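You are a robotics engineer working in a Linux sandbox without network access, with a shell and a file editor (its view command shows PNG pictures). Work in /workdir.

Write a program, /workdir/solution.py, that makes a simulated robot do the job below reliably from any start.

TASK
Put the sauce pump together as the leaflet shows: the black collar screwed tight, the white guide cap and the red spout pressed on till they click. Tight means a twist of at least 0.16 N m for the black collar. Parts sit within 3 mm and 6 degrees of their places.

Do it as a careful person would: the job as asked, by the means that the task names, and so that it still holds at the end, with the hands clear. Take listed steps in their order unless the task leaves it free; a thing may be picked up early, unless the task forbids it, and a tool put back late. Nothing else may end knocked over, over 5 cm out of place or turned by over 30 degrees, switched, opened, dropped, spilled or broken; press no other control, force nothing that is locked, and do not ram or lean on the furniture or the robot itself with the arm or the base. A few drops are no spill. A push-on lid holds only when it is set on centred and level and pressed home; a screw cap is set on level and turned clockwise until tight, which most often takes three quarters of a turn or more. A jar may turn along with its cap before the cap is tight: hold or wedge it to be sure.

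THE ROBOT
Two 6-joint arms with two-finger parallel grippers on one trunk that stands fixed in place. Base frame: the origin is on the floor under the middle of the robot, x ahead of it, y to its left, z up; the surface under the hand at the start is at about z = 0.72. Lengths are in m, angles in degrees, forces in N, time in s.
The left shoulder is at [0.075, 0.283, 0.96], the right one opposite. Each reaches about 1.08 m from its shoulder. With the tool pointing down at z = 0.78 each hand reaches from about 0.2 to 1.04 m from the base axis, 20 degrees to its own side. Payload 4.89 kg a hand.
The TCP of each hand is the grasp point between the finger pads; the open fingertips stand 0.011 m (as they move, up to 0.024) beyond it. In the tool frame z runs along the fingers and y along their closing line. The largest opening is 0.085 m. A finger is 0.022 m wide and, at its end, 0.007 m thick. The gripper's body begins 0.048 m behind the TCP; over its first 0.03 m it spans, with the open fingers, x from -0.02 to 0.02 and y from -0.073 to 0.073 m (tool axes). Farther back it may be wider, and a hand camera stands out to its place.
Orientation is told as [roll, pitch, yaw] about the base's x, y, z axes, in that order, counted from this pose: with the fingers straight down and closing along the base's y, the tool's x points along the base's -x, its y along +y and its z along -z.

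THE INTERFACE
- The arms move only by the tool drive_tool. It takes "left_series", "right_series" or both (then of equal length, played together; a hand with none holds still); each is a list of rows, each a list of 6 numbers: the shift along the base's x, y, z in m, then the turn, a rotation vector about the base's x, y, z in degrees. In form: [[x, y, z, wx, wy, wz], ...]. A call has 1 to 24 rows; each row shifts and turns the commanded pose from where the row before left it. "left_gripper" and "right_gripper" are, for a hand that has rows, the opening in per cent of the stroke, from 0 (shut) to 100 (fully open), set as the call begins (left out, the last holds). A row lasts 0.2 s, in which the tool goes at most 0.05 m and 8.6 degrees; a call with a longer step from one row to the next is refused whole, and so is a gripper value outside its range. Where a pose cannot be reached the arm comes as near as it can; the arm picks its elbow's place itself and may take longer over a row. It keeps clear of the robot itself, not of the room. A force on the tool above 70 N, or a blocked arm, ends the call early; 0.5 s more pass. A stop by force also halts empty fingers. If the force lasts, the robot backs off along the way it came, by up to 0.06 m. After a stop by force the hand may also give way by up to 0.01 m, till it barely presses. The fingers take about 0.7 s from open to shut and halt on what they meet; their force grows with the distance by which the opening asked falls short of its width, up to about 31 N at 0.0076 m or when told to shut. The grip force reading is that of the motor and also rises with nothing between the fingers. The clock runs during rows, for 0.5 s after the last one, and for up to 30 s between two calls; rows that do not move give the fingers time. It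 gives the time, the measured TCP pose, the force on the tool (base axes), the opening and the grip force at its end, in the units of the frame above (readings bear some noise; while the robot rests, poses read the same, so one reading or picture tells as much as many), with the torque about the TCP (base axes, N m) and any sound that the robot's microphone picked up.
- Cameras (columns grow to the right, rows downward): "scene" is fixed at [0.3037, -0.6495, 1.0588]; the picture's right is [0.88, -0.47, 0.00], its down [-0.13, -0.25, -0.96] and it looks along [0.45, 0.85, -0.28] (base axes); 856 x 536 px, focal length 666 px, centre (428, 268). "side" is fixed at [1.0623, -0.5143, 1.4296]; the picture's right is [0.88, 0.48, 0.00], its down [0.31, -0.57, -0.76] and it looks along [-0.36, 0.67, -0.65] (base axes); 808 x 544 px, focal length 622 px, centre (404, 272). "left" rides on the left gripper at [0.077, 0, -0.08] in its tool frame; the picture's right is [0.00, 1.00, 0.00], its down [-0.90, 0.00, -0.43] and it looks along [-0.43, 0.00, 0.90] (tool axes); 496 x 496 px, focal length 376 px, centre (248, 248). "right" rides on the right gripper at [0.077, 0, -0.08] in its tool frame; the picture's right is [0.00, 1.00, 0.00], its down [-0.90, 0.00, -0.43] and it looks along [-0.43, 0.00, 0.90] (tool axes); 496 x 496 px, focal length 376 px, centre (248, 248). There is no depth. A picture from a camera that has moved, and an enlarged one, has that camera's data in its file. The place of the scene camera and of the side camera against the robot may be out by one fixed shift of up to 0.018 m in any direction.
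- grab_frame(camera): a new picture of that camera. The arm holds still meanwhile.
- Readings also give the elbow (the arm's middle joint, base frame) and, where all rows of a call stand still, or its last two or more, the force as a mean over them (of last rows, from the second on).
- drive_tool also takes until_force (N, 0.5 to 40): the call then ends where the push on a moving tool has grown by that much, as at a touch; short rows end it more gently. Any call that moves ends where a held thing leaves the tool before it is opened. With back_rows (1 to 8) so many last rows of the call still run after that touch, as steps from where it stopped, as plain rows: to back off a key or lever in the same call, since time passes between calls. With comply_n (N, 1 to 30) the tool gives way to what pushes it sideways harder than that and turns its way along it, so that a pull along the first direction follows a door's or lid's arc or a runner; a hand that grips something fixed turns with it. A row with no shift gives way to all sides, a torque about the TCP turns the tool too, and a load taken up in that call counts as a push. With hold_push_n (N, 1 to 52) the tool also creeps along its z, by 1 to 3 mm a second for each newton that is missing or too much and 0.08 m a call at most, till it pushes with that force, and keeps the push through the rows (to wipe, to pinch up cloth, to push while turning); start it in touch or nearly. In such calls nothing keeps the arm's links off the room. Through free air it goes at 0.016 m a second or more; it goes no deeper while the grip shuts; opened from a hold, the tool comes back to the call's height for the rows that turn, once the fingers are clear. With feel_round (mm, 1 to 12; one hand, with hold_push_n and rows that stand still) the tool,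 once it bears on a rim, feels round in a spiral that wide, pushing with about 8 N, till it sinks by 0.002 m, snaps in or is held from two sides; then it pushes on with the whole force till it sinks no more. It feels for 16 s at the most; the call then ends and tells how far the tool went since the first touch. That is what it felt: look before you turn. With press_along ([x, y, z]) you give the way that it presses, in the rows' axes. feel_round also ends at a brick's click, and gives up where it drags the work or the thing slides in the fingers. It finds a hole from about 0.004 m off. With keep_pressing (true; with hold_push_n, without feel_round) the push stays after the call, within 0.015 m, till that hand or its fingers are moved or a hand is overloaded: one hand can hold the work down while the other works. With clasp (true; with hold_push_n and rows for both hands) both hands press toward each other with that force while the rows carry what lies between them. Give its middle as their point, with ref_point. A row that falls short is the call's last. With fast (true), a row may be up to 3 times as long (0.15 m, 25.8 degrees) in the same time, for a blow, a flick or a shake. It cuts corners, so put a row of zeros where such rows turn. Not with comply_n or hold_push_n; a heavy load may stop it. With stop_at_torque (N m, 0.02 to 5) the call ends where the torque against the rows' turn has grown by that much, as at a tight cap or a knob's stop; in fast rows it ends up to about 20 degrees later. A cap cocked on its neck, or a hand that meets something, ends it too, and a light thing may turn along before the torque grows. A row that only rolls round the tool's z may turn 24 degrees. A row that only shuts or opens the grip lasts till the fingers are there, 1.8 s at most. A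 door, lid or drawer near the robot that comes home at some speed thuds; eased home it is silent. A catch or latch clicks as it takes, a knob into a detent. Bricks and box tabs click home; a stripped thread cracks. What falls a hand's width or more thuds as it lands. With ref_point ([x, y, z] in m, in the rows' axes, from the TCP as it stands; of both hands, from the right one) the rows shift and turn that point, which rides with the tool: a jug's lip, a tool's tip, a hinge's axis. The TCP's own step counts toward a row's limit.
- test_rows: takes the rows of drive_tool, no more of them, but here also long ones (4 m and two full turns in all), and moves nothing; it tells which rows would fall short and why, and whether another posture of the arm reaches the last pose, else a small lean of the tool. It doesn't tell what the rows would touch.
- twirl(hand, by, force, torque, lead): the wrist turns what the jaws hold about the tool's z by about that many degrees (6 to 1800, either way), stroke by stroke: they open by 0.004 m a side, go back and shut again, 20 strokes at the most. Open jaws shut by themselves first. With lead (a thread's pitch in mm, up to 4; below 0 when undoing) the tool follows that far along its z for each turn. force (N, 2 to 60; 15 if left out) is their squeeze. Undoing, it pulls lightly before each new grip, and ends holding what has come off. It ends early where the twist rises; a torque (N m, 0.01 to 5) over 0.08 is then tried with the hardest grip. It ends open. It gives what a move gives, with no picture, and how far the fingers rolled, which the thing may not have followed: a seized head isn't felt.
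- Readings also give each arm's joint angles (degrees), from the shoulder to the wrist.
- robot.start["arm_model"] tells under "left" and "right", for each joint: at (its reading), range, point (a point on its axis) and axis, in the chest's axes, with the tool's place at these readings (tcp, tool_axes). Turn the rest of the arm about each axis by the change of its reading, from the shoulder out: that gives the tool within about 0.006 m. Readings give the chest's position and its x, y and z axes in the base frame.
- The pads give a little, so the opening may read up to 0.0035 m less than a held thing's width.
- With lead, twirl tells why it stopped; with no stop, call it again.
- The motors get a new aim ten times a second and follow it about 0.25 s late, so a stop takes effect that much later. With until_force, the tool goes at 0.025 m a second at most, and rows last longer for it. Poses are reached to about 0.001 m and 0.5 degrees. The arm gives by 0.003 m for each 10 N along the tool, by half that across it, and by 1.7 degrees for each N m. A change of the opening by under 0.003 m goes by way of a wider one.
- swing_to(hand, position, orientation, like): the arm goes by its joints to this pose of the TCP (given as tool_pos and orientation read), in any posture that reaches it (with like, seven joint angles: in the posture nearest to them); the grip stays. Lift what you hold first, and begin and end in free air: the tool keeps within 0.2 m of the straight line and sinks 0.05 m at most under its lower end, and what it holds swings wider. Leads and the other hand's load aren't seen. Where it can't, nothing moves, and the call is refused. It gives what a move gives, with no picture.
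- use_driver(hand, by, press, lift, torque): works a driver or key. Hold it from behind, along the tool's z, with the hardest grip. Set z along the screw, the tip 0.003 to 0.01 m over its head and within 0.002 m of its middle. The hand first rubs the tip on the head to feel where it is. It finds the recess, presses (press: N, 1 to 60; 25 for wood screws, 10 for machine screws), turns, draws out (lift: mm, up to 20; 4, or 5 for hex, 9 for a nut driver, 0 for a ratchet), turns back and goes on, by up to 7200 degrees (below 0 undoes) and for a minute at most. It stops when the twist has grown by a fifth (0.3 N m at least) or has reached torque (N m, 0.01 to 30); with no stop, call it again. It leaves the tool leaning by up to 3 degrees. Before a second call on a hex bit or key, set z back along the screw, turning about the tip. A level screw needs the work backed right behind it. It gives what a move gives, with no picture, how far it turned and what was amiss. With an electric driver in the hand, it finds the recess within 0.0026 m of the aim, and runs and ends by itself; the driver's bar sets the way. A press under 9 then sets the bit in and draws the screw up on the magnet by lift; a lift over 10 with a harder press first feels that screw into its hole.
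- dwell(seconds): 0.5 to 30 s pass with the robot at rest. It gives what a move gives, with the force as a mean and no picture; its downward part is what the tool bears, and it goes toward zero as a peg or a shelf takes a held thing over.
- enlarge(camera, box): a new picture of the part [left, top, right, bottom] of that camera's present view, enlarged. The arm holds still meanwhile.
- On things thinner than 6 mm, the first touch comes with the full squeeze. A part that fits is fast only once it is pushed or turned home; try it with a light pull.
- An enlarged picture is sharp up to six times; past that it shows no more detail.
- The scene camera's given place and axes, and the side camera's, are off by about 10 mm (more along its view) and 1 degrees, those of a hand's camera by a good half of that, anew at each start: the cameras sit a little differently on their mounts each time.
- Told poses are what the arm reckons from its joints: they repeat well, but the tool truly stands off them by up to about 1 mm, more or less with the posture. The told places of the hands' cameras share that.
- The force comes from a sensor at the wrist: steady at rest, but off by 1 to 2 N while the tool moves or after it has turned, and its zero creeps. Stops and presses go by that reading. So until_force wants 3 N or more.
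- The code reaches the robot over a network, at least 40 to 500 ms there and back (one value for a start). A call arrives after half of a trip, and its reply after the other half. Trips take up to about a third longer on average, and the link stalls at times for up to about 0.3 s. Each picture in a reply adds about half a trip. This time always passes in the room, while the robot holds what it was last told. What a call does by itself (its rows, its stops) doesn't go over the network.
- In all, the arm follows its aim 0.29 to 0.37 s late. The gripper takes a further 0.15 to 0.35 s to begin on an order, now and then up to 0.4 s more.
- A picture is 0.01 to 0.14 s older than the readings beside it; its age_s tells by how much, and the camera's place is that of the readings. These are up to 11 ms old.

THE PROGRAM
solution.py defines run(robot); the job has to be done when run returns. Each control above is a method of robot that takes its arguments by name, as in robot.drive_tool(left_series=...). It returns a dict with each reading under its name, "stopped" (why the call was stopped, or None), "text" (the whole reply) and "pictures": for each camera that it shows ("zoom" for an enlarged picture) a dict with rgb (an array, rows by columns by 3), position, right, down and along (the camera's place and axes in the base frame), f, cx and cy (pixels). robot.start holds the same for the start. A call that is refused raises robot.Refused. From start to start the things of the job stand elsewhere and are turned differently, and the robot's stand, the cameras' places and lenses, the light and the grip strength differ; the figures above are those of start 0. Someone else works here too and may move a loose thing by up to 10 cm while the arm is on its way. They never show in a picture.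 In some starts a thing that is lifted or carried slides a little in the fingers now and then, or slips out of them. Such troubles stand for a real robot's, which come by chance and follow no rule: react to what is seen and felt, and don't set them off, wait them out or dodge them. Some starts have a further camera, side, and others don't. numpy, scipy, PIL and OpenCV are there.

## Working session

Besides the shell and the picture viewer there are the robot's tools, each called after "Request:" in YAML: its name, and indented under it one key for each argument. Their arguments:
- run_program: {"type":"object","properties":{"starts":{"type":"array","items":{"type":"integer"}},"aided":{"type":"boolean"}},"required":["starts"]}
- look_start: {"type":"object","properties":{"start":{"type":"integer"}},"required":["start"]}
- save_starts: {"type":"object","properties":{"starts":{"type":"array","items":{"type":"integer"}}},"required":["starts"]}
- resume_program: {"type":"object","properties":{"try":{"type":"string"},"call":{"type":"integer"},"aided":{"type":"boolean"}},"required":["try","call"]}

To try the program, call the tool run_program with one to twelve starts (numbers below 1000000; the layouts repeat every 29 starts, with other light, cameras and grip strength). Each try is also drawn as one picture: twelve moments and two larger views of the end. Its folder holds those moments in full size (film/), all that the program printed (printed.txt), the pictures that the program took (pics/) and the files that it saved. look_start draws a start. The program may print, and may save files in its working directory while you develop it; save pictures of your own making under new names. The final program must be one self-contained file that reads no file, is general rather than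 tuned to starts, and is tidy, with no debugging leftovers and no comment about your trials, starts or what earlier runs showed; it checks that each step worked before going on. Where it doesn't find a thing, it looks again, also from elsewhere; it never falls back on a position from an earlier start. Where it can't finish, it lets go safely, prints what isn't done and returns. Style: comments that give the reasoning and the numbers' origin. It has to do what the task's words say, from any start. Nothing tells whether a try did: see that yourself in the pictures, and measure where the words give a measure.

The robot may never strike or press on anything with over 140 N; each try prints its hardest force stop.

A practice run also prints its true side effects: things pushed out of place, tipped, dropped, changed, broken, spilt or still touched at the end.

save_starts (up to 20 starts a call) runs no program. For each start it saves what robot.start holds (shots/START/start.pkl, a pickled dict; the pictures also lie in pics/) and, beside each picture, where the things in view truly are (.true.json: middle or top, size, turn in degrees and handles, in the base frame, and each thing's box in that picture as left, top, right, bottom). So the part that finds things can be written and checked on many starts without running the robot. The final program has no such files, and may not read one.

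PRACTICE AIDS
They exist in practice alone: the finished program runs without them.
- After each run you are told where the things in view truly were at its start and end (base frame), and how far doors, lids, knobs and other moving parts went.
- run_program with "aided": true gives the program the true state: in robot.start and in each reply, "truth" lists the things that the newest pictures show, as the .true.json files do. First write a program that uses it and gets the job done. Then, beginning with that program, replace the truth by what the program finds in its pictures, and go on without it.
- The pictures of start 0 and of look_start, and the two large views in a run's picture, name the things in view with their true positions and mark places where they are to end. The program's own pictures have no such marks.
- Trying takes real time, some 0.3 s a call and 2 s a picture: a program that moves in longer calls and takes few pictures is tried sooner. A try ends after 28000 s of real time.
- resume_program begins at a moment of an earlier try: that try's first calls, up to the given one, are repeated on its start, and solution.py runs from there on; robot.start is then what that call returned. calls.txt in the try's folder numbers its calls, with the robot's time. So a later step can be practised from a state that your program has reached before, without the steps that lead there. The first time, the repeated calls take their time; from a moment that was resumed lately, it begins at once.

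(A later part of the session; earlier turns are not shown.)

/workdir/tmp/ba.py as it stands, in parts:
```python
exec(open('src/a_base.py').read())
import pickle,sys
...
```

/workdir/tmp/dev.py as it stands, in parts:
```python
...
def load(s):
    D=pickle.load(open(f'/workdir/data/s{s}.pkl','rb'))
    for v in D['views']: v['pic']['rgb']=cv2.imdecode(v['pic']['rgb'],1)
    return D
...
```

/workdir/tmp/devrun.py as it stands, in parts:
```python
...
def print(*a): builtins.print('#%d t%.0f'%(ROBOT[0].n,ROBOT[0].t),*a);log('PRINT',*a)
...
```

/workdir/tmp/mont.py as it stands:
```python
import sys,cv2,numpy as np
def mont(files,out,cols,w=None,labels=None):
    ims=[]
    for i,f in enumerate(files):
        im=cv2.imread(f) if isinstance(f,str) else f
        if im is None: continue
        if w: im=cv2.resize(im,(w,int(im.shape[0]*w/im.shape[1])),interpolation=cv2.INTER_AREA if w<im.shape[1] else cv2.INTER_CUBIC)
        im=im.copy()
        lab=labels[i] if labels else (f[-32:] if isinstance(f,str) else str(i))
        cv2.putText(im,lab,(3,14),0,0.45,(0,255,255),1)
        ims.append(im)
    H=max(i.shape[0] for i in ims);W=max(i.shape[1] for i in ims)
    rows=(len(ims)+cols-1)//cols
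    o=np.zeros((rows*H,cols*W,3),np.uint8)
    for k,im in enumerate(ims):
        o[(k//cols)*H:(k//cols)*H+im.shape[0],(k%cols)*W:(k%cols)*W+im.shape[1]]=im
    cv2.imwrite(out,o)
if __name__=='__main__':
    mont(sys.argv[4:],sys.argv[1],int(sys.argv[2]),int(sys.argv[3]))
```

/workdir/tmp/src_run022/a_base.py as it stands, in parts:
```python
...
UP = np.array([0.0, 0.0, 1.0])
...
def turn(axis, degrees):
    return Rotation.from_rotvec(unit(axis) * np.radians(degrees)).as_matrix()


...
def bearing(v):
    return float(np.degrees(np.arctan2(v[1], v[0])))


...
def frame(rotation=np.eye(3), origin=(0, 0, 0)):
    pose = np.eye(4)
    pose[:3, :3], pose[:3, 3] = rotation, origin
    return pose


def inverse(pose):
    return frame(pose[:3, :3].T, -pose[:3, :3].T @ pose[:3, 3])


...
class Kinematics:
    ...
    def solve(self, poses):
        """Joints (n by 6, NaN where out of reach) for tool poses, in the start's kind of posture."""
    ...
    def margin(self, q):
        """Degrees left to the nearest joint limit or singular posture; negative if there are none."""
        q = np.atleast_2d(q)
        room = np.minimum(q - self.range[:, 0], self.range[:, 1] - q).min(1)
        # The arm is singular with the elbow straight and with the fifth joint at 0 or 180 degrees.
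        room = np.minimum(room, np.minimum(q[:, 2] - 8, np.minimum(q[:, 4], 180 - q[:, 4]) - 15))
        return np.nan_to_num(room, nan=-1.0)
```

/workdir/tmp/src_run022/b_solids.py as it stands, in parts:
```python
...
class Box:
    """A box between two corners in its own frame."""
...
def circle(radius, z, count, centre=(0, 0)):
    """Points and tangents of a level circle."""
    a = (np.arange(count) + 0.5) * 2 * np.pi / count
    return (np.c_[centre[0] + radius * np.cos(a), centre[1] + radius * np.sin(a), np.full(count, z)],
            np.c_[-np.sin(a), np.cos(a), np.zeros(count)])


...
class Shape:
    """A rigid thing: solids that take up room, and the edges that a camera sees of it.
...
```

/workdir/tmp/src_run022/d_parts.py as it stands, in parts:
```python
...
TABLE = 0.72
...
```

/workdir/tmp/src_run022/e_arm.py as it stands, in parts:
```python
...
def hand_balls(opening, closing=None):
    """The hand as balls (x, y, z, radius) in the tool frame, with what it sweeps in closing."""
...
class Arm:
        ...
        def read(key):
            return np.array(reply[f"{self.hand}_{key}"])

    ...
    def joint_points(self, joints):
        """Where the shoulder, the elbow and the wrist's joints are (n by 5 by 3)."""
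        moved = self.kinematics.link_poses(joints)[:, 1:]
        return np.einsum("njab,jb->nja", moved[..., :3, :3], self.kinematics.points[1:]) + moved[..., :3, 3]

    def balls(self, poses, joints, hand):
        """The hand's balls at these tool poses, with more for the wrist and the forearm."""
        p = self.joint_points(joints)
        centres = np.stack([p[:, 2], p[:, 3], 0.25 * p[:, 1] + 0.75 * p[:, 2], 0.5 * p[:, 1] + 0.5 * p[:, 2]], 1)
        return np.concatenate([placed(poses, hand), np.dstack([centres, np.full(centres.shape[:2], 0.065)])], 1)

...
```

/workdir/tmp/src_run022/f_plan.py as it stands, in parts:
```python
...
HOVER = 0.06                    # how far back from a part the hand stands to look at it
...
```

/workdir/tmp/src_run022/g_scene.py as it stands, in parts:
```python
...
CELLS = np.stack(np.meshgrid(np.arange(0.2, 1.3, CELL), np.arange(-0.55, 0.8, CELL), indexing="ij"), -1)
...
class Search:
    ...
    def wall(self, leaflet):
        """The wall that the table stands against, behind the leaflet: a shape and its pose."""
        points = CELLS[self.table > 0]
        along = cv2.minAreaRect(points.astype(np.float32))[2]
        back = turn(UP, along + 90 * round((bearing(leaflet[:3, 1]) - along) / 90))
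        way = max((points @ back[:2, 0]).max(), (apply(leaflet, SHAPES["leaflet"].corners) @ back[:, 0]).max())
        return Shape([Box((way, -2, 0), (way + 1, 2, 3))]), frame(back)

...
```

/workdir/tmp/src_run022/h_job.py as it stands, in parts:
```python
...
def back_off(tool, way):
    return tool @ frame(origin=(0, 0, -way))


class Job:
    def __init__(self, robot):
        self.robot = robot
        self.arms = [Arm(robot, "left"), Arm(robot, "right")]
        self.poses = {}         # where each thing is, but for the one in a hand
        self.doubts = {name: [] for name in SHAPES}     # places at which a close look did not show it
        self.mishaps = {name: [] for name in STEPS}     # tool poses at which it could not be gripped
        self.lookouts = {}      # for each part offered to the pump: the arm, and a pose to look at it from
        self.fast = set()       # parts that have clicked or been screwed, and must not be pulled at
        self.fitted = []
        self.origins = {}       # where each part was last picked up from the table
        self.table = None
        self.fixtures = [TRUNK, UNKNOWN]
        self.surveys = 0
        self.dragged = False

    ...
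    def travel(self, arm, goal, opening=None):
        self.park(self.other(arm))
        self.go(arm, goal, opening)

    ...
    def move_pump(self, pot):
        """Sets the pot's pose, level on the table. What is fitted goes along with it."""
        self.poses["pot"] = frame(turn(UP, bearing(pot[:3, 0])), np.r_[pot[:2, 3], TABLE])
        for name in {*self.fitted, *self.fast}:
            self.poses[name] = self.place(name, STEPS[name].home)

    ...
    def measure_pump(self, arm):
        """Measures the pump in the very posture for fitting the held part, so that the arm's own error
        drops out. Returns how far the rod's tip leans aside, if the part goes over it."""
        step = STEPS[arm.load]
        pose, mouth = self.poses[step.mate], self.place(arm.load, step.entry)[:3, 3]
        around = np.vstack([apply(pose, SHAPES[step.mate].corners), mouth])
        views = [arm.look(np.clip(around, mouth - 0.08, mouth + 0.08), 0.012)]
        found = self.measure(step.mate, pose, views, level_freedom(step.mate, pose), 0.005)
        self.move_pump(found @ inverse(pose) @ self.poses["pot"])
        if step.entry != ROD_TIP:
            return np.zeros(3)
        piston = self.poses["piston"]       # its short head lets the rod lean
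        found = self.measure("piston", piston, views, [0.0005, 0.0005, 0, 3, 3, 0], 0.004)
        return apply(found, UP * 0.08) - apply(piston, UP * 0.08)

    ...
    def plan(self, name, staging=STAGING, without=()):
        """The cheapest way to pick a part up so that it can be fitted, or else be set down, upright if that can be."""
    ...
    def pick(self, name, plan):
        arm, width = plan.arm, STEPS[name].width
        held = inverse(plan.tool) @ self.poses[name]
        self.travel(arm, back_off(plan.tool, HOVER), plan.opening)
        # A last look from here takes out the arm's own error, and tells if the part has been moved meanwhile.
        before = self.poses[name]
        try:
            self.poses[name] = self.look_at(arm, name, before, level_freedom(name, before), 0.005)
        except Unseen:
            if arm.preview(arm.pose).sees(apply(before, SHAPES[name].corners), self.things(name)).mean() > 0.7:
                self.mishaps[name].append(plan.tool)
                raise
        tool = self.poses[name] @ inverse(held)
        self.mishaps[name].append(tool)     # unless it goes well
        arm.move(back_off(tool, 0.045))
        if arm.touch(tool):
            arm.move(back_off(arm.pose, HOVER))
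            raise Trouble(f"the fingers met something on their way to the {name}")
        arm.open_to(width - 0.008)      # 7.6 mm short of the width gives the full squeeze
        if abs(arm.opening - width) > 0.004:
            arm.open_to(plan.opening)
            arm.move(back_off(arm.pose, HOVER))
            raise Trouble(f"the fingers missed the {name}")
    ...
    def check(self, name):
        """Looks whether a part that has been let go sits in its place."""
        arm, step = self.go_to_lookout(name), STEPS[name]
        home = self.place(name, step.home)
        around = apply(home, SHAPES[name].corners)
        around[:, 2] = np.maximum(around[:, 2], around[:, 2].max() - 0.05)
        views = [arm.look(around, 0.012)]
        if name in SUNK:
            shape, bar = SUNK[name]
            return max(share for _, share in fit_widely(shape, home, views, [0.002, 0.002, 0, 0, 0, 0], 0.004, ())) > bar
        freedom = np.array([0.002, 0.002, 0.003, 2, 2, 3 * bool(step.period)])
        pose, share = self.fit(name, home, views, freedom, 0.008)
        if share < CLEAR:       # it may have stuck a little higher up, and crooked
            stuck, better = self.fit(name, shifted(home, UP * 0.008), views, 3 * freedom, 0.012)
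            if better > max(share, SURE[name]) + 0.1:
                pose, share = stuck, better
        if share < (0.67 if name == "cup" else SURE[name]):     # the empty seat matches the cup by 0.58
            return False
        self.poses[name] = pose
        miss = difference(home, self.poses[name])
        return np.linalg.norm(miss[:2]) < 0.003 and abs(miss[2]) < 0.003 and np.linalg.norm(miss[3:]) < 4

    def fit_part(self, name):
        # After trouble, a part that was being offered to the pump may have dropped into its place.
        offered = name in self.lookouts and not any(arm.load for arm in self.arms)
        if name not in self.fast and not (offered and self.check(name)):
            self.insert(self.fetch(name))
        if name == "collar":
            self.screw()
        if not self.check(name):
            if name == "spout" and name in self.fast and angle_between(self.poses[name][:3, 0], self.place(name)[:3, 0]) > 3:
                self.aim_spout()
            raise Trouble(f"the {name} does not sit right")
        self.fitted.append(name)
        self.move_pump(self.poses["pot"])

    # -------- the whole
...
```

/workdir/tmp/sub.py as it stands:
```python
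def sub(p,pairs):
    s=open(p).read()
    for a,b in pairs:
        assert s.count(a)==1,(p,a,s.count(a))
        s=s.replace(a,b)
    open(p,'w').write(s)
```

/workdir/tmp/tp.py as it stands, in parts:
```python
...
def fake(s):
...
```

View /workdir/tmp/m.png

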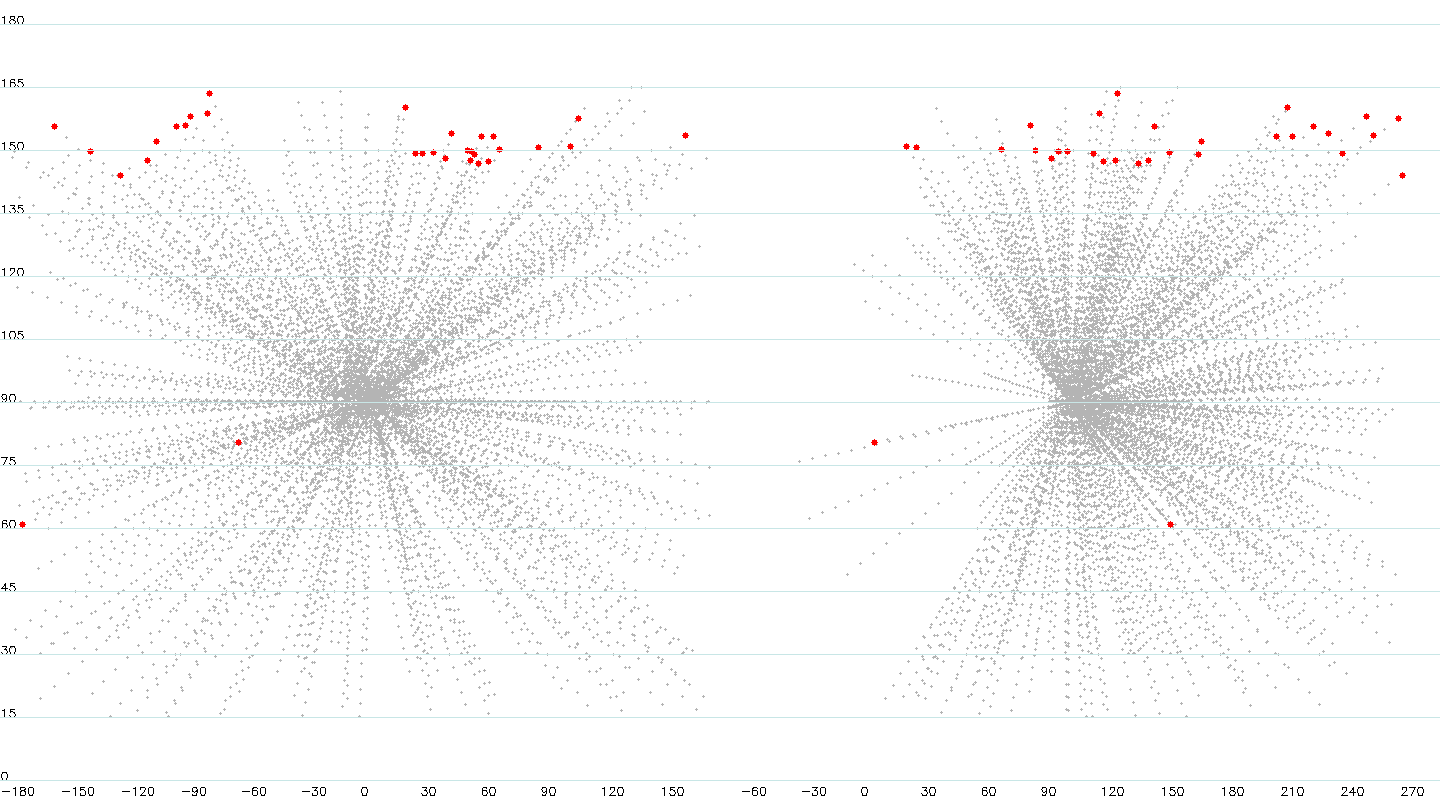

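```bash
cd /workdir && python3 - <<'E'
exec(open('tmp/sub.py').read())
sub('src/a_base.py',[("""        # The arm is singular with the elbow straight and with the fifth joint at 0 or 180 degrees.
        room = np.minimum(room, np.minimum(q[:, 2] - 8, np.minimum(q[:, 4], 180 - q[:, 4]) - 15))
""","""        # The arm is singular with its elbow or its wrist straight, and meets itself if they fold too far.
        room = np.minimum(room, np.minimum(q[:, 2:5] - (8, 10, 15), (158, 273, 143) - q[:, 2:5]).min(1))
""")])
sub('src/h_job.py',[("""        self.table = None
        self.fixtures""","""        self.table = None
        self.level = TABLE      # of the pot's foot, as the hand that is fitting a part sees it
        self.fixtures"""),
('''        """Sets the pot's pose, level on the table. What is fitted goes along with it."""
        self.poses["pot"] = frame(turn(UP, bearing(pot[:3, 0])), np.r_[pot[:2, 3], TABLE])''',
'''        """Sets the pot's pose, upright on the table. What is fitted goes along with it."""
        self.poses["pot"] = frame(turn(UP, bearing(pot[:3, 0])), np.r_[pot[:2, 3], self.level])'''),
("""        self.move_pump(found @ inverse(pose) @ self.poses["pot"])
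""","""        self.level = np.clip(self.level + found[2, 3] - pose[2, 3], TABLE - 0.004, TABLE + 0.004)
        self.move_pump(found @ inverse(pose) @ self.poses["pot"])
"""),
("""and abs(miss[2]) < 0.003 and""","""and -0.005 < miss[2] < 0.003 and"""),
("""        self.fitted.append(name)
        self.move_pump""","""        self.fitted.append(name)
        self.level = TABLE
        self.move_pump"""),
("""        self.travel(arm, back_off(plan.tool, HOVER), plan.opening)
""","""        self.mishaps[name].append(plan.tool)        # unless it goes well
        self.travel(arm, back_off(plan.tool, HOVER), plan.opening)
"""),
("""                self.mishaps[name].append(plan.tool)
                raise
""","""                raise
"""),
("""        self.mishaps[name].append(tool)     # unless it goes well
""",""),
])
E
show(){ echo "=== $1 $2"; grep -n -B$3 -A$4 "PRINT $2" runs/022_start$1/log.txt | cut -c1-230 | head -${5:-60}; }; show 10 spout 12 0; show 13 cup 16 8;  show 18 cup 6 0; grep -E "FIT.*(pot|spout)" runs/022_start18/log.txt | cut -c1-200;  grep -E "FIT.*spout" runs/022_start10/log.txt | cut -c1-200
```

```text
=== 10 spout
247-#221 t615     drive l 18 {'left_gripper': 100.0} [0.6908, -0.0893, 0.874] F [-0.7, -0.2, 0.5] T [0.07, -0.11, -0.03] o 0.0853 
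248-#223 t620     drive l 16 {'left_gripper': 100.0} [0.6859, -0.0953, 0.8738] F [-1.6, 1.6, 3.5] T [-0.19, -0.13, 0.03] o 0.0853 
249-#224 t620 FIT f058 inspect spout share 0.84 moved [ 0.5 -0.6  0.3 -0.5 -0.3 -0.2] at [ 684.1 -150.3  720. ] ERR [-0.4  0.4  0.5] tilt 0 true 0 yaw -0.0 1.0s
250-#224 t620 FIT f059 inspect spout share 0.85 moved [ 0. -0. -0.  0.  0.  0.] at [ 684.2 -150.4  720. ] ERR [-0.4  0.4  0.5] tilt 0 true 0 yaw -0.0 1.0s
251-#224 t620 PLAN spout ('left', 'cost 0.8 lean 0', 0.054, True) 0.3s
252-#225 t624     drive l 4 {'left_gripper': 63.5} [0.6836, -0.1512, 0.8052] F [-1.6, 1.3, 3.7] T [-0.23, -0.25, 0.05] o 0.0543 
253-#226 t624 FIT f060 pick spout share 0.09 moved [-1.   0.2 -0.1 -0.  -0.   0.2] at [ 683.1 -150.2  719.9] ERR [48.5 39.7  0.4] tilt 0 true 0 yaw 1.2 0.5s
254-#227 t626     drive l 1  [0.6839, -0.1511, 0.7909] F [-1.7, 0.8, 3.4] T [-0.17, -0.27, 0.04] o 0.0543 
255-#228 t628     drive l 10 {'until_force': 5} [0.684, -0.151, 0.7458] F [0.2, -0.2, -0.3] T [0.06, 0.03, 0.0] o 0.0543 
256-#229 t630     drive l 1 {'left_gripper': 35.3} [0.684, -0.151, 0.746] F [0.1, -0.4, 0.0] T [0.07, 0.02, 0.01] o 0.0305 
257-#230 t631     drive l 1 {'left_gripper': 63.5} [0.684, -0.151, 0.7459] F [0.1, -0.5, -0.2] T [0.09, 0.02, -0.01] o 0.0543 
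258-#231 t632     drive l 2  [0.6837, -0.1507, 0.8061] F [-0.3, -0.1, -0.2] T [0.02, -0.07, -0.03] o 0.0543 
259:#231 t632 PRINT spout: the fingers missed the spout
=== 13 cup
257-#234 t666     drive l 5  [0.7675, 0.172, 0.9614] F [0.9, 0.9, -0.8] T [-0.13, 0.12, -0.03] o 0.0343 {'hardest press of base, trunk or arm so far': '49 N'}
258-#235 t666 FIT f058 check ring share 0.86 moved [ 0.3  0.5 -0.2 -0.2 -0.  -0. ] at [767.8 172.5 874.8] ERR [ 0.8 -0.4 -0.2] tilt 0 true 0 1.0s
259-#235 t666 CHECK ring True
260-#235 t666 DONE ring
261-#236 t671     drive l 8 {'left_gripper': 100.0} [0.8944, 0.3017, 0.8428] F [0.7, 0.3, -0.4] T [-0.06, 0.09, -0.03] o 0.0851 {'hardest press of base, trunk or arm so far': '49 N'}
262-#238 t676     drive l 16 {'left_gripper': 100.0} [0.8913, 0.2873, 0.8431] F [4.4, 3.2, 2.1] T [-0.32, 0.56, -0.1] o 0.0851 {'hardest press of base, trunk or arm so far': '49 N'}
263-#239 t676 FIT f059 inspect cup share 0.56 moved [-5.   2.7  6.3  9.7 10.8  0.3] at [911.2 294.3 728. ] ERR [1.4 0.  0.3] tilt 18 true 18 1.1s
264-#239 t676 PLAN cup ('left', 'cost 2.3 lean 15', 0.067, True) 0.6s
265-#240 t679     drive l 4 {'left_gripper': 78.8} [0.9177, 0.2871, 0.8191] F [3.4, 3.3, 2.6] T [-0.43, 0.36, 0.04] o 0.0671 {'hardest press of base, trunk or arm so far': '49 N'}
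266-#241 t679 FIT f060 pick cup share 0.80 moved [ 0.  -0.4 -1.2 -0.1  0.5  0.1] at [911.2 294.  726.8] ERR [ 1.5 -0.3 -0.9] tilt 18 true 18 0.6s
267-#242 t681     drive l 1  [0.9177, 0.2877, 0.8034] F [3.8, 3.0, 2.5] T [-0.38, 0.4, 0.05] o 0.0671 {'hardest press of base, trunk or arm so far': '49 N'}
268-#243 t683     drive l 10 {'until_force': 5} [0.9166, 0.2891, 0.7581] F [-0.6, 0.0, 0.3] T [0.0, -0.08, 0.0] o 0.0671 {'hardest press of base, trunk or arm so far': '49 N'}
269-#244 t686     drive l 1 {'left_gripper': 50.6} [0.9166, 0.289, 0.7583] F [-0.6, 0.0, 0.8] T [0.0, -0.1, -0.01] o 0.0504 {'hardest press of base, trunk or arm so far': '49 N'}
270-#245 t687     drive l 3  [0.9166, 0.2889, 0.7783] F [-0.1, -0.4, -0.4] T [0.05, -0.01, -0.03] o 0.0504 {'hardest press of base, trunk or arm so far': '49 N'}
271-#246 t692     drive l 18  [0.6558, 0.1616, 0.8241] F [-2.6, -2.1, -1.6] T [0.26, -0.33, 0.07] o 0.0499 {'hardest press of base, trunk or arm so far': '49 N'}
272-#247 t692 FIT f061 measure_load cup share 0.75 moved [-1.9  0.3  3.6  0.3 -0.9 -0. ] at [656.6 162.4 795.5] ERR [ 1.4 -0.7 -0.5] tilt 1 true 1 1.0s
273:#247 t692 PRINT cup: the left hand cannot put the cup down
274-#248 t697     drive l 12  [0.6558, 0.1619, 1.0] F [-2.5, -2.0, -2.4] T [0.26, -0.34, 0.04] o 0.0499 {'hardest press of base, trunk or arm so far': '49 N'}
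275-#249 t700     drive l 11  [0.6766, 0.3616, 0.7871] F [-4.0, -2.9, -1.9] T [0.38, -0.45, -0.04] o 0.0499 {'hardest press of base, trunk or arm so far': '49 N'}
276-#250 t700 FIT f062 measure_load cup share 0.80 moved [ 0.5  0.  -0.   0.1  0.  -0. ] at [676.8 362.2 758.5] ERR [ 0.9  0.3 -0.5] tilt 0 true 0 0.6s
277-#251 t703     drive l 5 {'until_force': 5} [0.6767, 0.3613, 0.763] F [-0.2, 0.0, 0.1] T [-0.01, -0.01, 0.01] o 0.0499 {'hardest press of base, trunk or arm so far': '49 N'}
278-#252 t705     drive l 13 {'until_force': 3.5} [0.6753, 0.3615, 0.7564] F [-0.9, -0.4, 0.4] T [0.06, -0.13, -0.02] o 0.0499 {'stopped': 'the tool changed by as much as was asked', 'hardest press of base, trunk or arm so far': '
279-#253 t706     drive l 1 {'left_gripper': 71.8} [0.6753, 0.3615, 0.7565] F [-0.2, -0.1, -0.1] T [0.02, -0.04, -0.01] o 0.0612 {'hardest press of base, trunk or arm so far': '49 N'}
280-#254 t708     drive l 4  [0.6755, 0.3614, 0.8167] F [-0.3, -0.4, -0.3] T [0.08, -0.07, -0.02] o 0.0612 {'hardest press of base, trunk or arm so far': '49 N'}
281-#254 t708 SET_DOWN
=== 18 cup
247-#224 t675     drive l 10 {'until_force': 5} [0.944, 0.1549, 0.7595] F [0.6, 0.1, 0.5] T [-0.02, 0.11, -0.02] o 0.0669 
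248-#225 t677     drive l 1 {'left_gripper': 50.6} [0.9441, 0.1549, 0.7596] F [0.1, 0.7, 0.3] T [-0.1, 0.04, 0.01] o 0.0509 
249-#226 t679     drive l 3  [0.9442, 0.1551, 0.7795] F [0.0, -0.8, -1.2] T [0.08, 0.0, -0.03] o 0.0509 
250-#227 t684     drive l 12  [0.7315, 0.1876, 0.8247] F [0.3, -0.4, 0.3] T [0.07, 0.02, -0.02] o 0.0509 
251-#228 t684 FIT f057 measure_load cup share 0.78 moved [ 0.  -0.4 -0.3 -0.6 -0.1  0. ] at [729.9 180.8 791.5] ERR [-0.1 -1.  -0.5] tilt 1 true 1 1.0s
252-#229 t684 FIT f058 measure_pump pot share 0.30 moved [ 3.1  3.1 -0.2 -0.  -0.  -0.9] at [766.7  81.1 719.8] ERR [-0.3  2.3  0.3] tilt 0 true 0 yaw 4.4 1.4s
253:#229 t684 PRINT cup: the pot is not where it was expected
#40 t136 FIT f005 measure_pump pot share 0.84 moved [-0.6  0.2 -0.6 -0.   0.  -0. ] at [764.   77.9 719.4] ERR [-0.8 -0.2 -0.1] tilt 0 true 0 yaw -0.3 0.8s
#229 t684 FIT f058 measure_pump pot share 0.30 moved [ 3.1  3.1 -0.2 -0.  -0.  -0.9] at [766.7  81.1 719.8] ERR [-0.3  2.3  0.3] tilt 0 true 0 yaw 4.4 1.4s
#274 t806 FIT f066 measure_pump pot share 0.90 moved [ 0.   0.1 -0.3 -0.   0.   0.2] at [763.7  77.6 719.7] ERR [-0.4 -0.5  0.2] tilt 0 true 0 yaw 0.1 0.5s
#284 t831 FIT f068 inspect spout share 0.87 moved [-0.5 -0.3 -0.3 -0.6  0.4  0.1] at [ 474.2 -170.   720.6] ERR [-0.6  0.1  1.3] tilt 0 true 0 yaw -0.4 0.6s
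#284 t831 FIT f069 inspect spout share 0.87 moved [-0.   0.   0.6 -0.  -0.  -0. ] at [ 474.1 -170.   720.6] ERR [-0.6  0.1  1.1] tilt 0 true 0 yaw -0.5 0.5s
#286 t834 FIT f070 pick spout share 0.91 moved [-0.1  0.1 -0.6 -0.  -0.  -0. ] at [ 474.  -169.9  720. ] ERR [-0.8  0.2  0.5] tilt 0 true 0 yaw -0.5 0.3s
#292 t848 FIT f071 measure_load spout share 0.91 moved [ 0.2 -0.  -0.   0.7  0.2  0.3] at [764.4  78.  975.3] ERR [ 0.3 -0.5  0.5] tilt 1 true 0 yaw 0.3 0.6s
#299 t865 FIT f074 check spout share 0.88 moved [ 0.6 -0.4 -0.7  0.4  0.1 -0.1] at [764.4  77.  906.8] ERR [ 0.4 -0.3 -0.4] tilt 0 true 0 yaw -0.0 0.6s
#224 t620 FIT f058 inspect spout share 0.84 moved [ 0.5 -0.6  0.3 -0.5 -0.3 -0.2] at [ 684.1 -150.3  720. ] ERR [-0.4  0.4  0.5] tilt 0 true 0 yaw -0.0 1.0s
#224 t620 FIT f059 inspect spout share 0.85 moved [ 0. -0. -0.  0.  0.  0.] at [ 684.2 -150.4  720. ] ERR [-0.4  0.4  0.5] tilt 0 true 0 yaw -0.0 1.0s
#226 t624 FIT f060 pick spout share 0.09 moved [-1.   0.2 -0.1 -0.  -0.   0.2] at [ 683.1 -150.2  719.9] ERR [48.5 39.7  0.4] tilt 0 true 0 yaw 1.2 0.5s
#259 t718 FIT f061 inspect spout share 0.82 moved [-0.4 -0.2  0.1 -0.2  1.2 -0.4] at [ 632.6 -187.3  720.1] ERR [-0.7  0.5  0.6] tilt 0 true 0 yaw -0.0 1.0s
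#259 t718 FIT f062 inspect spout share 0.82 moved [-0.  -0.   0.1  0.   0.  -0. ] at [ 632.6 -187.3  720.1] ERR [-0.7  0.4  0.6] tilt 0 true 0 yaw -0.0 0.9s
#262 t731 FIT f063 pick spout share 0.90 moved [-0.   0.1 -0.  -0.  -0.   0.2] at [ 632.6 -187.2  720. ] ERR [-0.9  0.8  0.5] tilt 0 true 0 yaw 0.2 0.4s
#268 t743 FIT f064 measure_load spout share 0.85 moved [ 0.3  0.6 -0.6  0.3 -0.2 -0.5] at [683.3 125.6 974.9] ERR [-0.4  0.5 -0.2] tilt 1 true 0 yaw -0.4 0.6s
#275 t758 FIT f067 check spout share 0.93 moved [-0.2 -0.3 -0.6  0.4 -0.1  0.3] at [684.3 124.5 906.9] ERR [-0.9  0.7 -0.3] tilt 0 true 0 yaw 0.3 0.9s
```

```bash
cd /workdir && for d in runs/02[02]_start* runs/018_start*; do n=$(grep -c "hardest press" $d/log.txt); [ "$n" != 0 ] && echo $d $n $(grep -m1 "hardest press" $d/log.txt | cut -c1-250); done; grep -n -m1 -B14 -A8 "hardest press" runs/022_start13/log.txt | cut -c1-250; grep -E "twirl" runs/022_start18/log.txt | cut -c1-420
```

```text
runs/022_start13 189 #54 t162 drive l 9 {'until_force': 5} [0.8037, 0.5993, 0.7557] F [-0.5, -0.1, -0.5] T [-0.03, -0.04, 0.05] o 0.0484 {'hardest press of base, trunk or arm so far': '46 N'}
34-#43 t137 LOWER lid True rest -0.2
35-#44 t138     drive l 1 {'left_gripper': 61.2} [0.7672, 0.1714, 0.8513] F [0.2, 0.2, 0.0] T [-0.02, 0.03, 0.02] o 0.0524 
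36-#45 t140     drive l 5  [0.767, 0.1717, 0.9116] F [0.3, -0.2, -0.2] T [0.02, 0.02, 0.0] o 0.0524 
37-#46 t140 FIT f006 check lid share 0.85 moved [-0.1  0.  -0.   0.   0.1  0.2] at [767.  171.2 816.4] ERR [ 0.  -1.8 -0.1] tilt 0 true 0 yaw -0.0 0.9s
38-#46 t140 CHECK lid True
39-#46 t140 DONE lid
40-#47 t145     drive l 13 {'left_gripper': 100.0} [0.8423, 0.5888, 0.8764] F [-1.4, 0.4, -0.2] T [-0.09, -0.16, 0.0] o 0.0851 
41-#49 t149     drive l 9 {'left_gripper': 100.0} [0.7679, 0.5732, 0.8755] F [-2.2, -2.0, -1.0] T [0.26, -0.28, 0.09] o 0.0851 
42-#50 t149 FIT f007 inspect barrel share 0.80 moved [ 0.8 -0.9 -0.5  0.4  0.1  0.4] at [818.9 515.3 735.8] ERR [ 1.9 -0.1 -0.3] tilt 87 true 87 1.3s
43-#50 t149 FIT f008 inspect barrel share 0.79 moved [ 0.  -0.   0.2  0.  -0.   0. ] at [818.9 515.3 735.9] ERR [ 1.9 -0.2 -0.2] tilt 87 true 87 1.2s
44-#50 t149 PLAN barrel ('left', 'cost 6.4 lean 30', 0.048, False) 1.8s
45-#51 t158     drive l 21 {'left_gripper': 56.5} [0.7915, 0.6446, 0.7789] F [-7.2, -2.5, -5.1] T [-0.54, -0.46, 0.75] o 0.0484 
46-#52 t158 FIT f009 pick barrel share 0.78 moved [-0.7 -0.1 -0.6 -0.   0.  -0.1] at [818.2 515.2 735.3] ERR [ 1.3 -0.2 -0.9] tilt 87 true 87 0.7s
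47-#53 t160     drive l 1  [0.793, 0.6321, 0.7697] F [-7.5, -2.5, -4.7] T [-0.51, -0.49, 0.79] o 0.0484 
48:#54 t162     drive l 9 {'until_force': 5} [0.8037, 0.5993, 0.7557] F [-0.5, -0.1, -0.5] T [-0.03, -0.04, 0.05] o 0.0484 {'hardest press of base, trunk or arm so far': '46 N'}
49-#55 t165     drive l 1 {'left_gripper': 28.2} [0.8046, 0.5985, 0.7559] F [-0.4, -0.4, -0.6] T [-0.01, -0.03, 0.05] o 0.0308 {'hardest press of base, trunk or arm so far': '49 N'}
50-#56 t166     drive l 3  [0.8011, 0.5952, 0.7652] F [0.3, -0.2, -1.5] T [-0.08, 0.01, -0.05] o 0.0308 {'hardest press of base, trunk or arm so far': '49 N'}
51-#57 t172     drive l 24  [0.7436, 0.4513, 0.8834] F [1.7, -2.1, 0.1] T [0.29, 0.23, 0.37] o 0.0308 {'hardest press of base, trunk or arm so far': '49 N'}
52-#58 t173     drive l 1  [0.7442, 0.4515, 0.8432] F [1.2, -1.9, 0.0] T [0.28, 0.16, 0.32] o 0.0308 {'hardest press of base, trunk or arm so far': '49 N'}
53-#59 t173 FIT f010 measure_load barrel share 0.80 moved [-1.6 -1.2 -5.1 -1.8  1.  -0. ] at [751.4 464.8 753. ] ERR [ 1.4 -0.3  0.9] tilt 2 true 3 0.6s
54-#60 t175     drive l 4 {'until_force': 5} [0.7434, 0.4505, 0.8236] F [-0.4, 1.3, -0.9] T [-0.14, -0.04, -0.09] o 0.0308 {'hardest press of base, trunk or arm so far': '49 N'}
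55-#61 t177     drive l 12 {'until_force': 3.5} [0.7438, 0.4504, 0.8176] F [-0.6, -0.4, 1.2] T [0.0, -0.08, -0.02] o 0.0308 {'stopped': 'the tool changed by as much as was asked', 'hardest press of base, trunk or arm so far': '49 N'}
56-#62 t179     drive l 1 {'left_gripper': 49.4} [0.7438, 0.4504, 0.8177] F [0.2, -0.6, -0.2] T [0.06, 0.02, 0.04] o 0.042 {'hardest press of base, trunk or arm so far': '49 N'}
#103 t315     twirl l 0 {'hand': 'left', 'by': 310, 'force': 25, 'torque': 0.2, 'lead': 3} [0.7641, 0.0777, 0.8623] F [4.1, -1.8, 2.2] T [0.19, 0.59, -0.1] o 0.0653 {'fingers rolled': 310.0, 'strokes': 3}
#105 t346     twirl l 0 {'hand': 'left', 'by': 310, 'force': 25, 'torque': 0.2, 'lead': 3} [0.764, 0.078, 0.8608] F [-1.3, 0.2, -0.7] T [-0.03, -0.2, 0.08] o 0.0653 {'fingers rolled': 310.0, 'strokes': 3}
#107 t378     twirl l 0 {'hand': 'left', 'by': 310, 'force': 25, 'torque': 0.2, 'lead': 3} [0.7646, 0.0778, 0.8568] F [-2.2, 1.4, -0.4] T [-0.18, -0.28, 0.02] o 0.0653 {'fingers rolled': 310.0, 'strokes': 4}
#109 t398     twirl l 0 {'hand': 'left', 'by': 310, 'force': 25, 'torque': 0.2, 'lead': 3} [0.7644, 0.0776, 0.8562] F [3.6, -1.5, 1.7] T [0.19, 0.5, -0.06] o 0.0653 {'stopped': 'the twist at the wrist rose to the torque asked for', 'fingers rolled': 102.0, 'strokes': 3}
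#111 t414     twirl l 0 {'hand': 'left', 'by': 60, 'force': 25, 'torque': 0.2, 'lead': 3} [0.7644, 0.0788, 0.8559] F [0.1, -0.7, -1.1] T [0.11, 0.0, 0.0] o 0.0653 {'stopped': 'the twist at the wrist rose to the torque asked for', 'fingers rolled': 1.0, 'strokes': 2}
```

```bash
cd /workdir && export OMP_NUM_THREADS=1 OPENBLAS_NUM_THREADS=1 && ls runs/022_start13/film runs/022_start13/*.pkl | head -30 | tr '\n' ' '; cat > tmp/t15.py <<'E'
import sys
sys.argv=sys.argv[:1]
exec(open('tmp/tp.py').read())
def restore(path,s):
    st=pickle.load(open(path,'rb'));job=fake(s)
    vars(job).update(st['job']);job.fixtures=[(Shape([Box(-h,h,at)]),p) for h,at,p in job.fixtures];job.lookouts={n:(job.arms[a],p) for n,(a,p) in job.lookouts.items()}
    for a,d in zip(job.arms,st['arms']): vars(a).update({k:v for k,v in d.items()})
    return job
E
cat > tmp/t17.py <<'E'
exec(open('tmp/t15.py').read())
job=restore('runs/022_start13/state_barrel46.pkl',13)
v=pickle.load(open('runs/022_start13/f009.pkl','rb'))['views'][0]['tool'];arm=job.arms[0]
for t in (v,back_off(v,-HOVER)):
    q=arm.kinematics.solve(t);print(t[:3].round(3),q.round(0),arm.joint_points(q).round(3))
    b=arm.balls(t[None],q,hand_balls(.048))[0];print(b[-10:].round(3),(b[-10:,2]-b[-10:,3]-TABLE).round(3))
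print(job.fixtures[1][0].solids[0].middle,job.fixtures[1][0].solids[0].half,job.fixtures[1][1].round(2))
im=job.table*255;print(CELLS[job.table>0].min(0),CELLS[job.table>0].max(0))
E
python3 tmp/t17.py
```

```text
runs/022_start13/f001.pkl runs/022_start13/f002.pkl runs/022_start13/f003.pkl runs/022_start13/f004.pkl runs/022_start13/f005.pkl runs/022_start13/f006.pkl runs/022_start13/f007.pkl runs/022_start13/f008.pkl runs/022_start13/f009.pkl runs/022_start13/f010.pkl runs/022_start13/f011.pkl runs/022_start13/f012.pkl runs/022_start13/f013.pkl runs/022_start13/f014.pkl runs/022_start13/f015.pkl runs/022_start13/f016.pkl runs/022_start13/f017.pkl runs/022_start13/f018.pkl runs/022_start13/f019.pkl runs/022_start13/f020.pkl runs/022_start13/f021.pkl runs/022_start13/f022.pkl runs/022_start13/f023.pkl runs/022_start13/f024.pkl runs/022_start13/f025.pkl runs/022_start13/f026.pkl runs/022_start13/f027.pkl runs/022_start13/f028.pkl runs/022_start13/f029.pkl runs/022_start13/f030.pkl [[ 0.11 -0.98  0.17  0.79]
 [-0.53 -0.21 -0.82  0.65]
 [ 0.84  0.   -0.54  0.78]] [[-41.  62.  57.  82.  43.  44.]] [[[0.15 0.32 0.96]
  [0.35 0.66 1.16]
  [0.61 0.89 0.97]
  [0.69 0.79 0.97]
  [0.77 0.76 0.85]]]
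[[0.77 0.74 0.84 0.04]
 [0.77 0.77 0.86 0.04]
 [0.76 0.8  0.88 0.05]
 [0.75 0.84 0.91 0.06]
 [0.78 0.71 0.88 0.03]
 [0.79 0.68 0.89 0.03]
 [0.61 0.89 0.97 0.07]
 [0.69 0.79 0.97 0.07]
 [0.54 0.83 1.02 0.07]
 [0.48 0.78 1.06 0.07]] [0.08 0.09 0.11 0.13 0.14 0.15 0.18 0.18 0.23 0.28]
[[ 0.11 -0.98  0.17  0.8 ]
 [-0.53 -0.21 -0.82  0.6 ]
 [ 0.84  0.   -0.54  0.75]] [[-38.  63.  62.  90.  41.  48.]] [[[0.14 0.31 0.96]
  [0.36 0.65 1.16]
  [0.62 0.84 0.93]
  [0.69 0.74 0.93]
  [0.78 0.71 0.82]]]
[[0.78 0.69 0.81 0.04]
 [0.78 0.72 0.83 0.04]
 [0.77 0.75 0.85 0.05]
 [0.76 0.79 0.88 0.06]
 [0.79 0.66 0.85 0.03]
 [0.8  0.63 0.86 0.03]
 [0.62 0.84 0.93 0.07]
 [0.69 0.74 0.93 0.07]
 [0.55 0.8  0.99 0.07]
 [0.49 0.74 1.04 0.07]] [0.04 0.06 0.08 0.1  0.1  0.12 0.15 0.15 0.2  0.26]
[1.75 0.   1.5 ] [0.5 2.  1.5] [[1. 0. 0. 0.]
 [0. 1. 0. 0.]
 [0. 0. 1. 0.]
 [0. 0. 0. 1.]]
[ 0.54 -0.31] [1.25 0.8 ]
```

View /workdir/runs/022_start13/film.png

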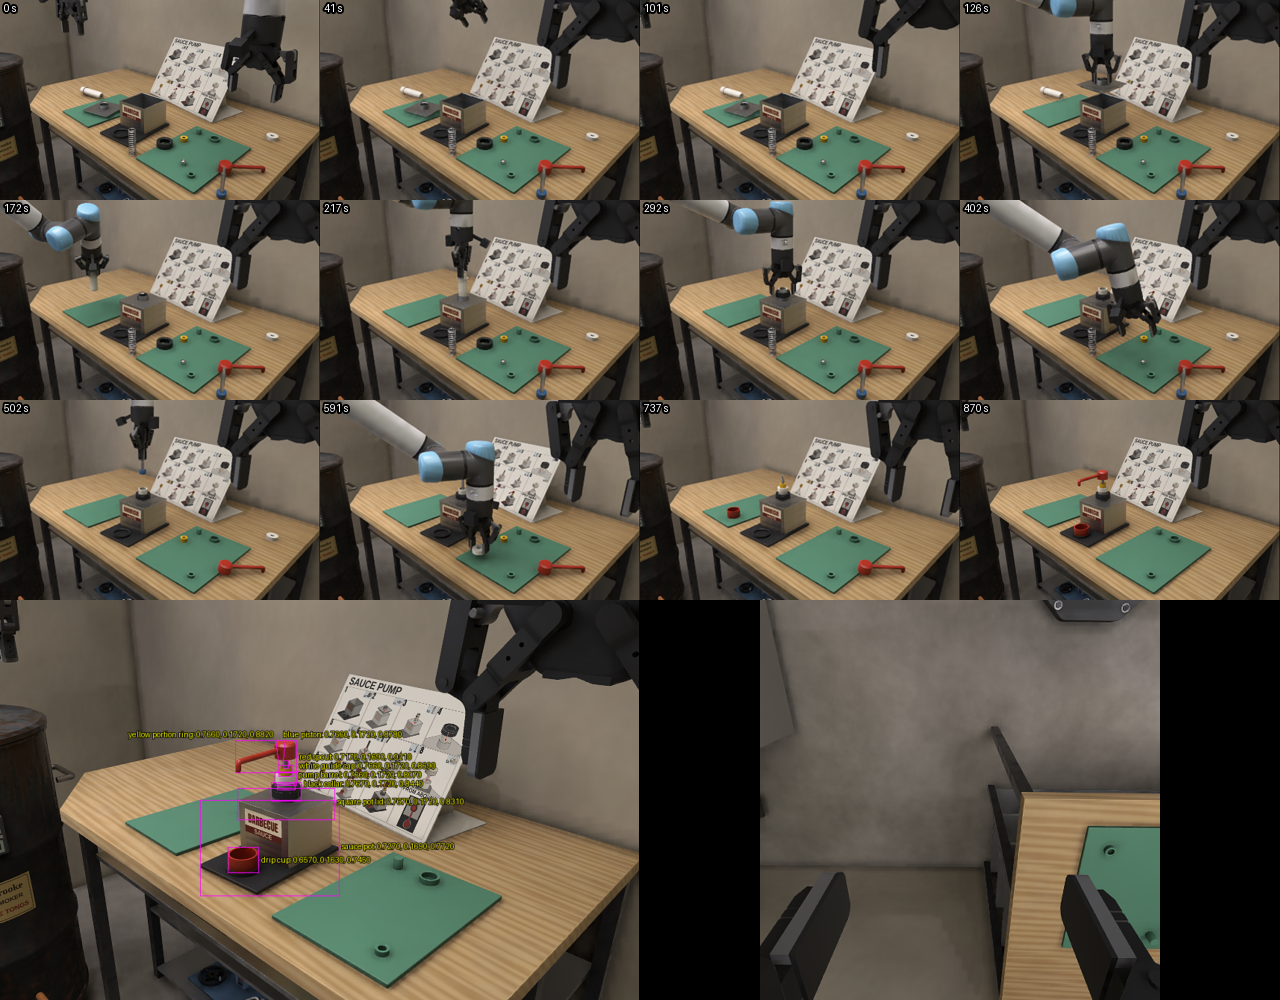

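```bash
cd /workdir && ls shots/13/pics runs/022_start13/film | tr '\n' ' '; python3 tmp/mont.py tmp/m.jpg 4 400 $(for s in 0 1 2 3 4 5 6 7 8 9 10 11 12 13 14 15 16 17 18 19; do ls shots/$s/pics/*scene.png; done)
```

```text
runs/022_start13/film: 00_0s.png 01_41s.png 02_101s.png 03_126s.png 04_172s.png 05_217s.png 06_292s.png 07_402s.png 08_502s.png 09_591s.png 10_737s.png 11_870s.png  shots/13/pics: 000_left.json 000_left.png 000_left.true.json 000_right.json 000_right.png 000_right.true.json 000_scene.json 000_scene.png 000_scene.true.json 000_side.json 000_side.png 000_side.true.json 
```

View /workdir/tmp/m.jpg

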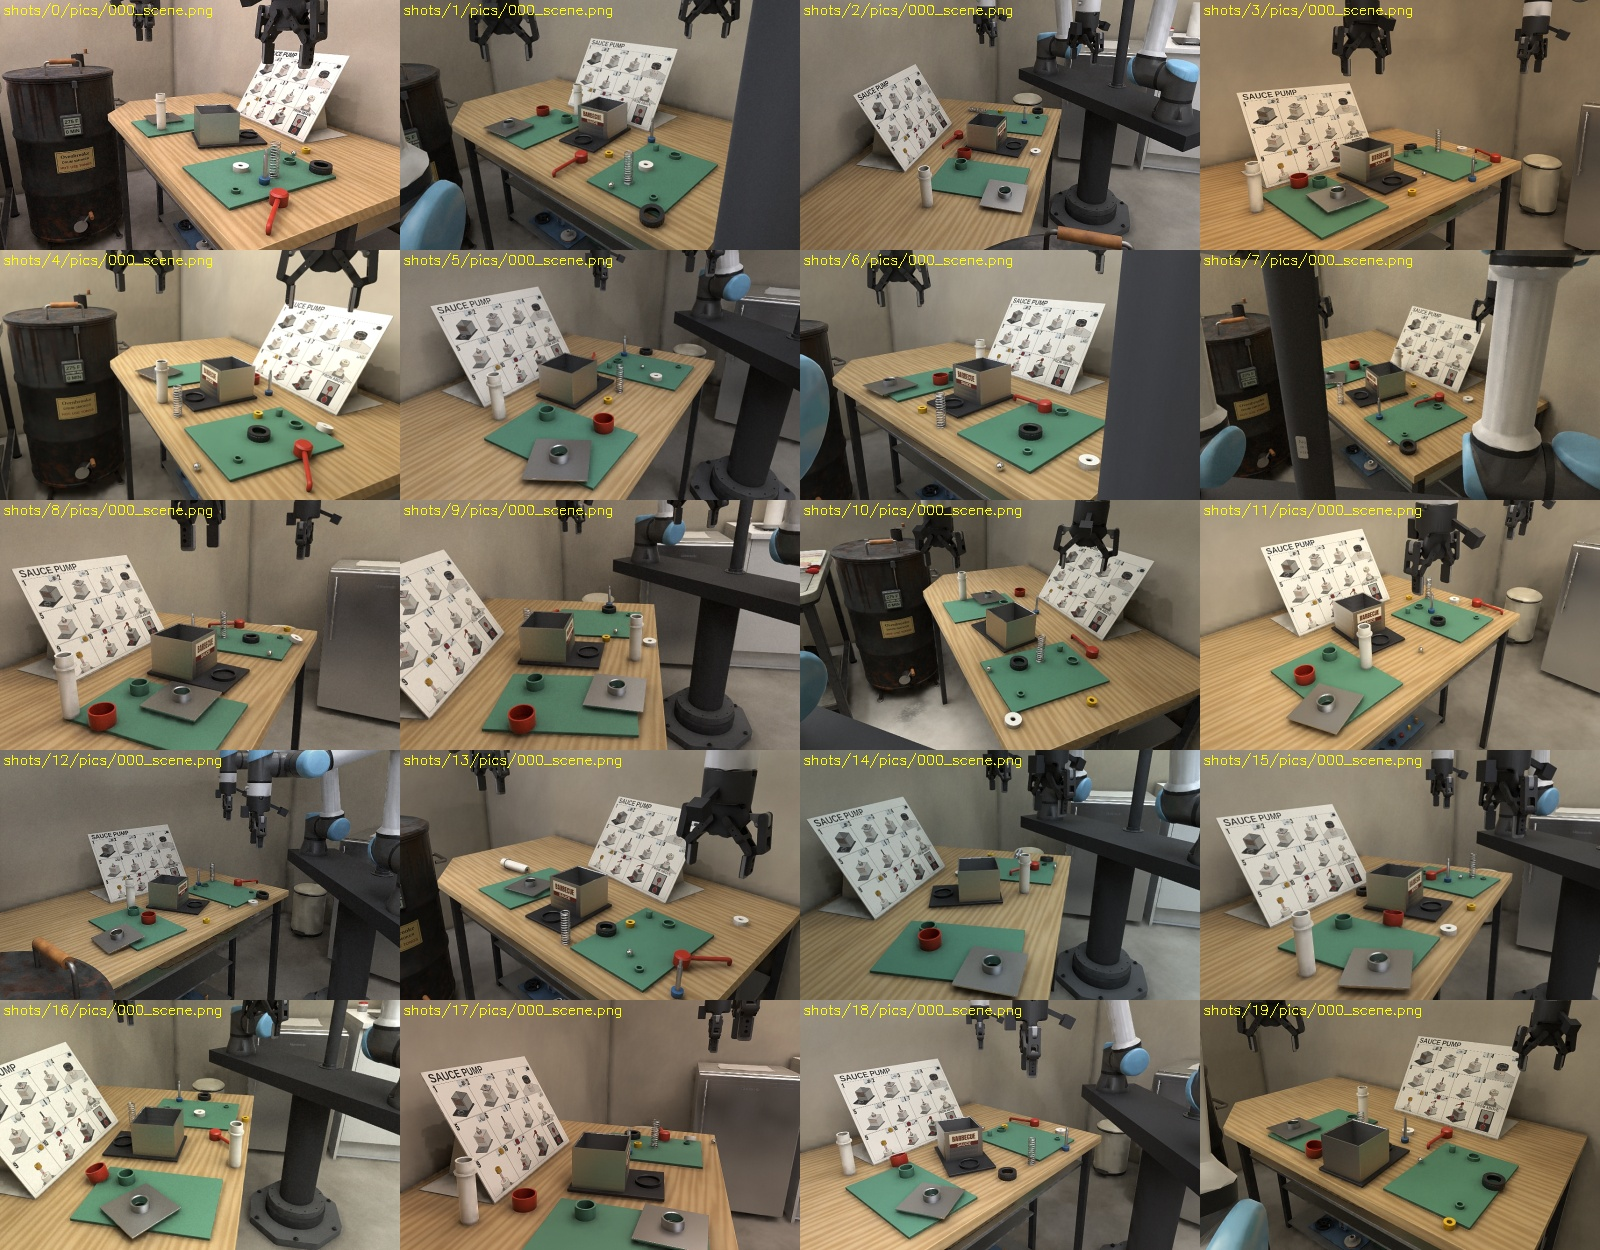

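```bash
cd /workdir && export OMP_NUM_THREADS=1 OPENBLAS_NUM_THREADS=1 && cat > tmp/t18.py <<'E'
exec(open('tmp/t15.py').read())
ims=[]
for s in (0,4,10,13):
    job=fake(s);st=job.robot.start;P=job.poses
    shape,back=job.search.wall(P['leaflet']);pts=CELLS[job.table>0]@back[:2,:2]
    print(s,'wall yaw',bearing(back[:3,0]).__round__(1),'table in wall frame',pts.min(0).round(3),pts.max(0).round(3),'leaflet',(P['leaflet'][:2,3]@back[:2,:2]).round(3),'shoulder',(job.arms[0].kinematics.base[:2]@back[:2,:2]).round(2))
    pic=st['pictures']['scene'];Rm=np.array([pic[k] for k in('right','down','along')])
    def pr(p): q=(p-pic['position'])@Rm.T;return np.c_[pic['cx']+pic['f']*q[:,0]/q[:,2],pic['cy']+pic['f']*q[:,1]/q[:,2]]
    im=pic['rgb'][...,::-1].copy();im=np.clip(im*1.6,0,255).astype(np.uint8)
    c=np.array(eval(open('tmp/drum.txt').read()));wall=pts[:,0].max();lf=(P['leaflet'][:2,3]@back[:2,:2])
    if s==0: base=np.array([wall,pts[:,1].max()]);print(base)
    cc=c[:2]+(0,0)
    if s in(0,13):
      for z in(0.02,c[3]):
        for u in pr(circle(c[2],z,60,cc)[0]): cv2.circle(im,tuple(u.astype(int)),1,(0,255,0),-1)
    hull=cv2.convexHull(CELLS[job.table>0].astype(np.float32))[:,0]
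    cv2.polylines(im,[pr(np.c_[hull,np.full(len(hull),TABLE)]).astype(np.int32)],True,(255,0,0),1)
    ims.append(im[:536,:800] if im.shape[0]>=536 else cv2.copyMakeBorder(im,0,536-im.shape[0],0,0,0)[:, :800])
ims=[cv2.resize(i,(800,536)) for i in ims]
cv2.imwrite('tmp/m.jpg',np.vstack([np.hstack(ims[:2]),np.hstack(ims[2:])]))
E
echo "[.48,1.08,.28,.88]" > tmp/drum.txt; python3 tmp/t18.py
```

```text
0 wall yaw 0.0 table in wall frame [ 0.54 -0.31] [1.25 0.8 ] leaflet [1.02 0.23] shoulder [0.06 0.42]
[1.25 0.8 ]
4 wall yaw -44.6 table in wall frame [0.3  0.18] [1.   1.38] leaflet [0.76 0.63] shoulder [-0.25  0.34]
10 wall yaw -45.0 table in wall frame [0.2  0.14] [0.9  1.34] leaflet [0.68 0.64] shoulder [-0.25  0.34]
13 wall yaw 0.0 table in wall frame [ 0.54 -0.31] [1.25 0.8 ] leaflet [1.   0.21] shoulder [0.06 0.42]
```

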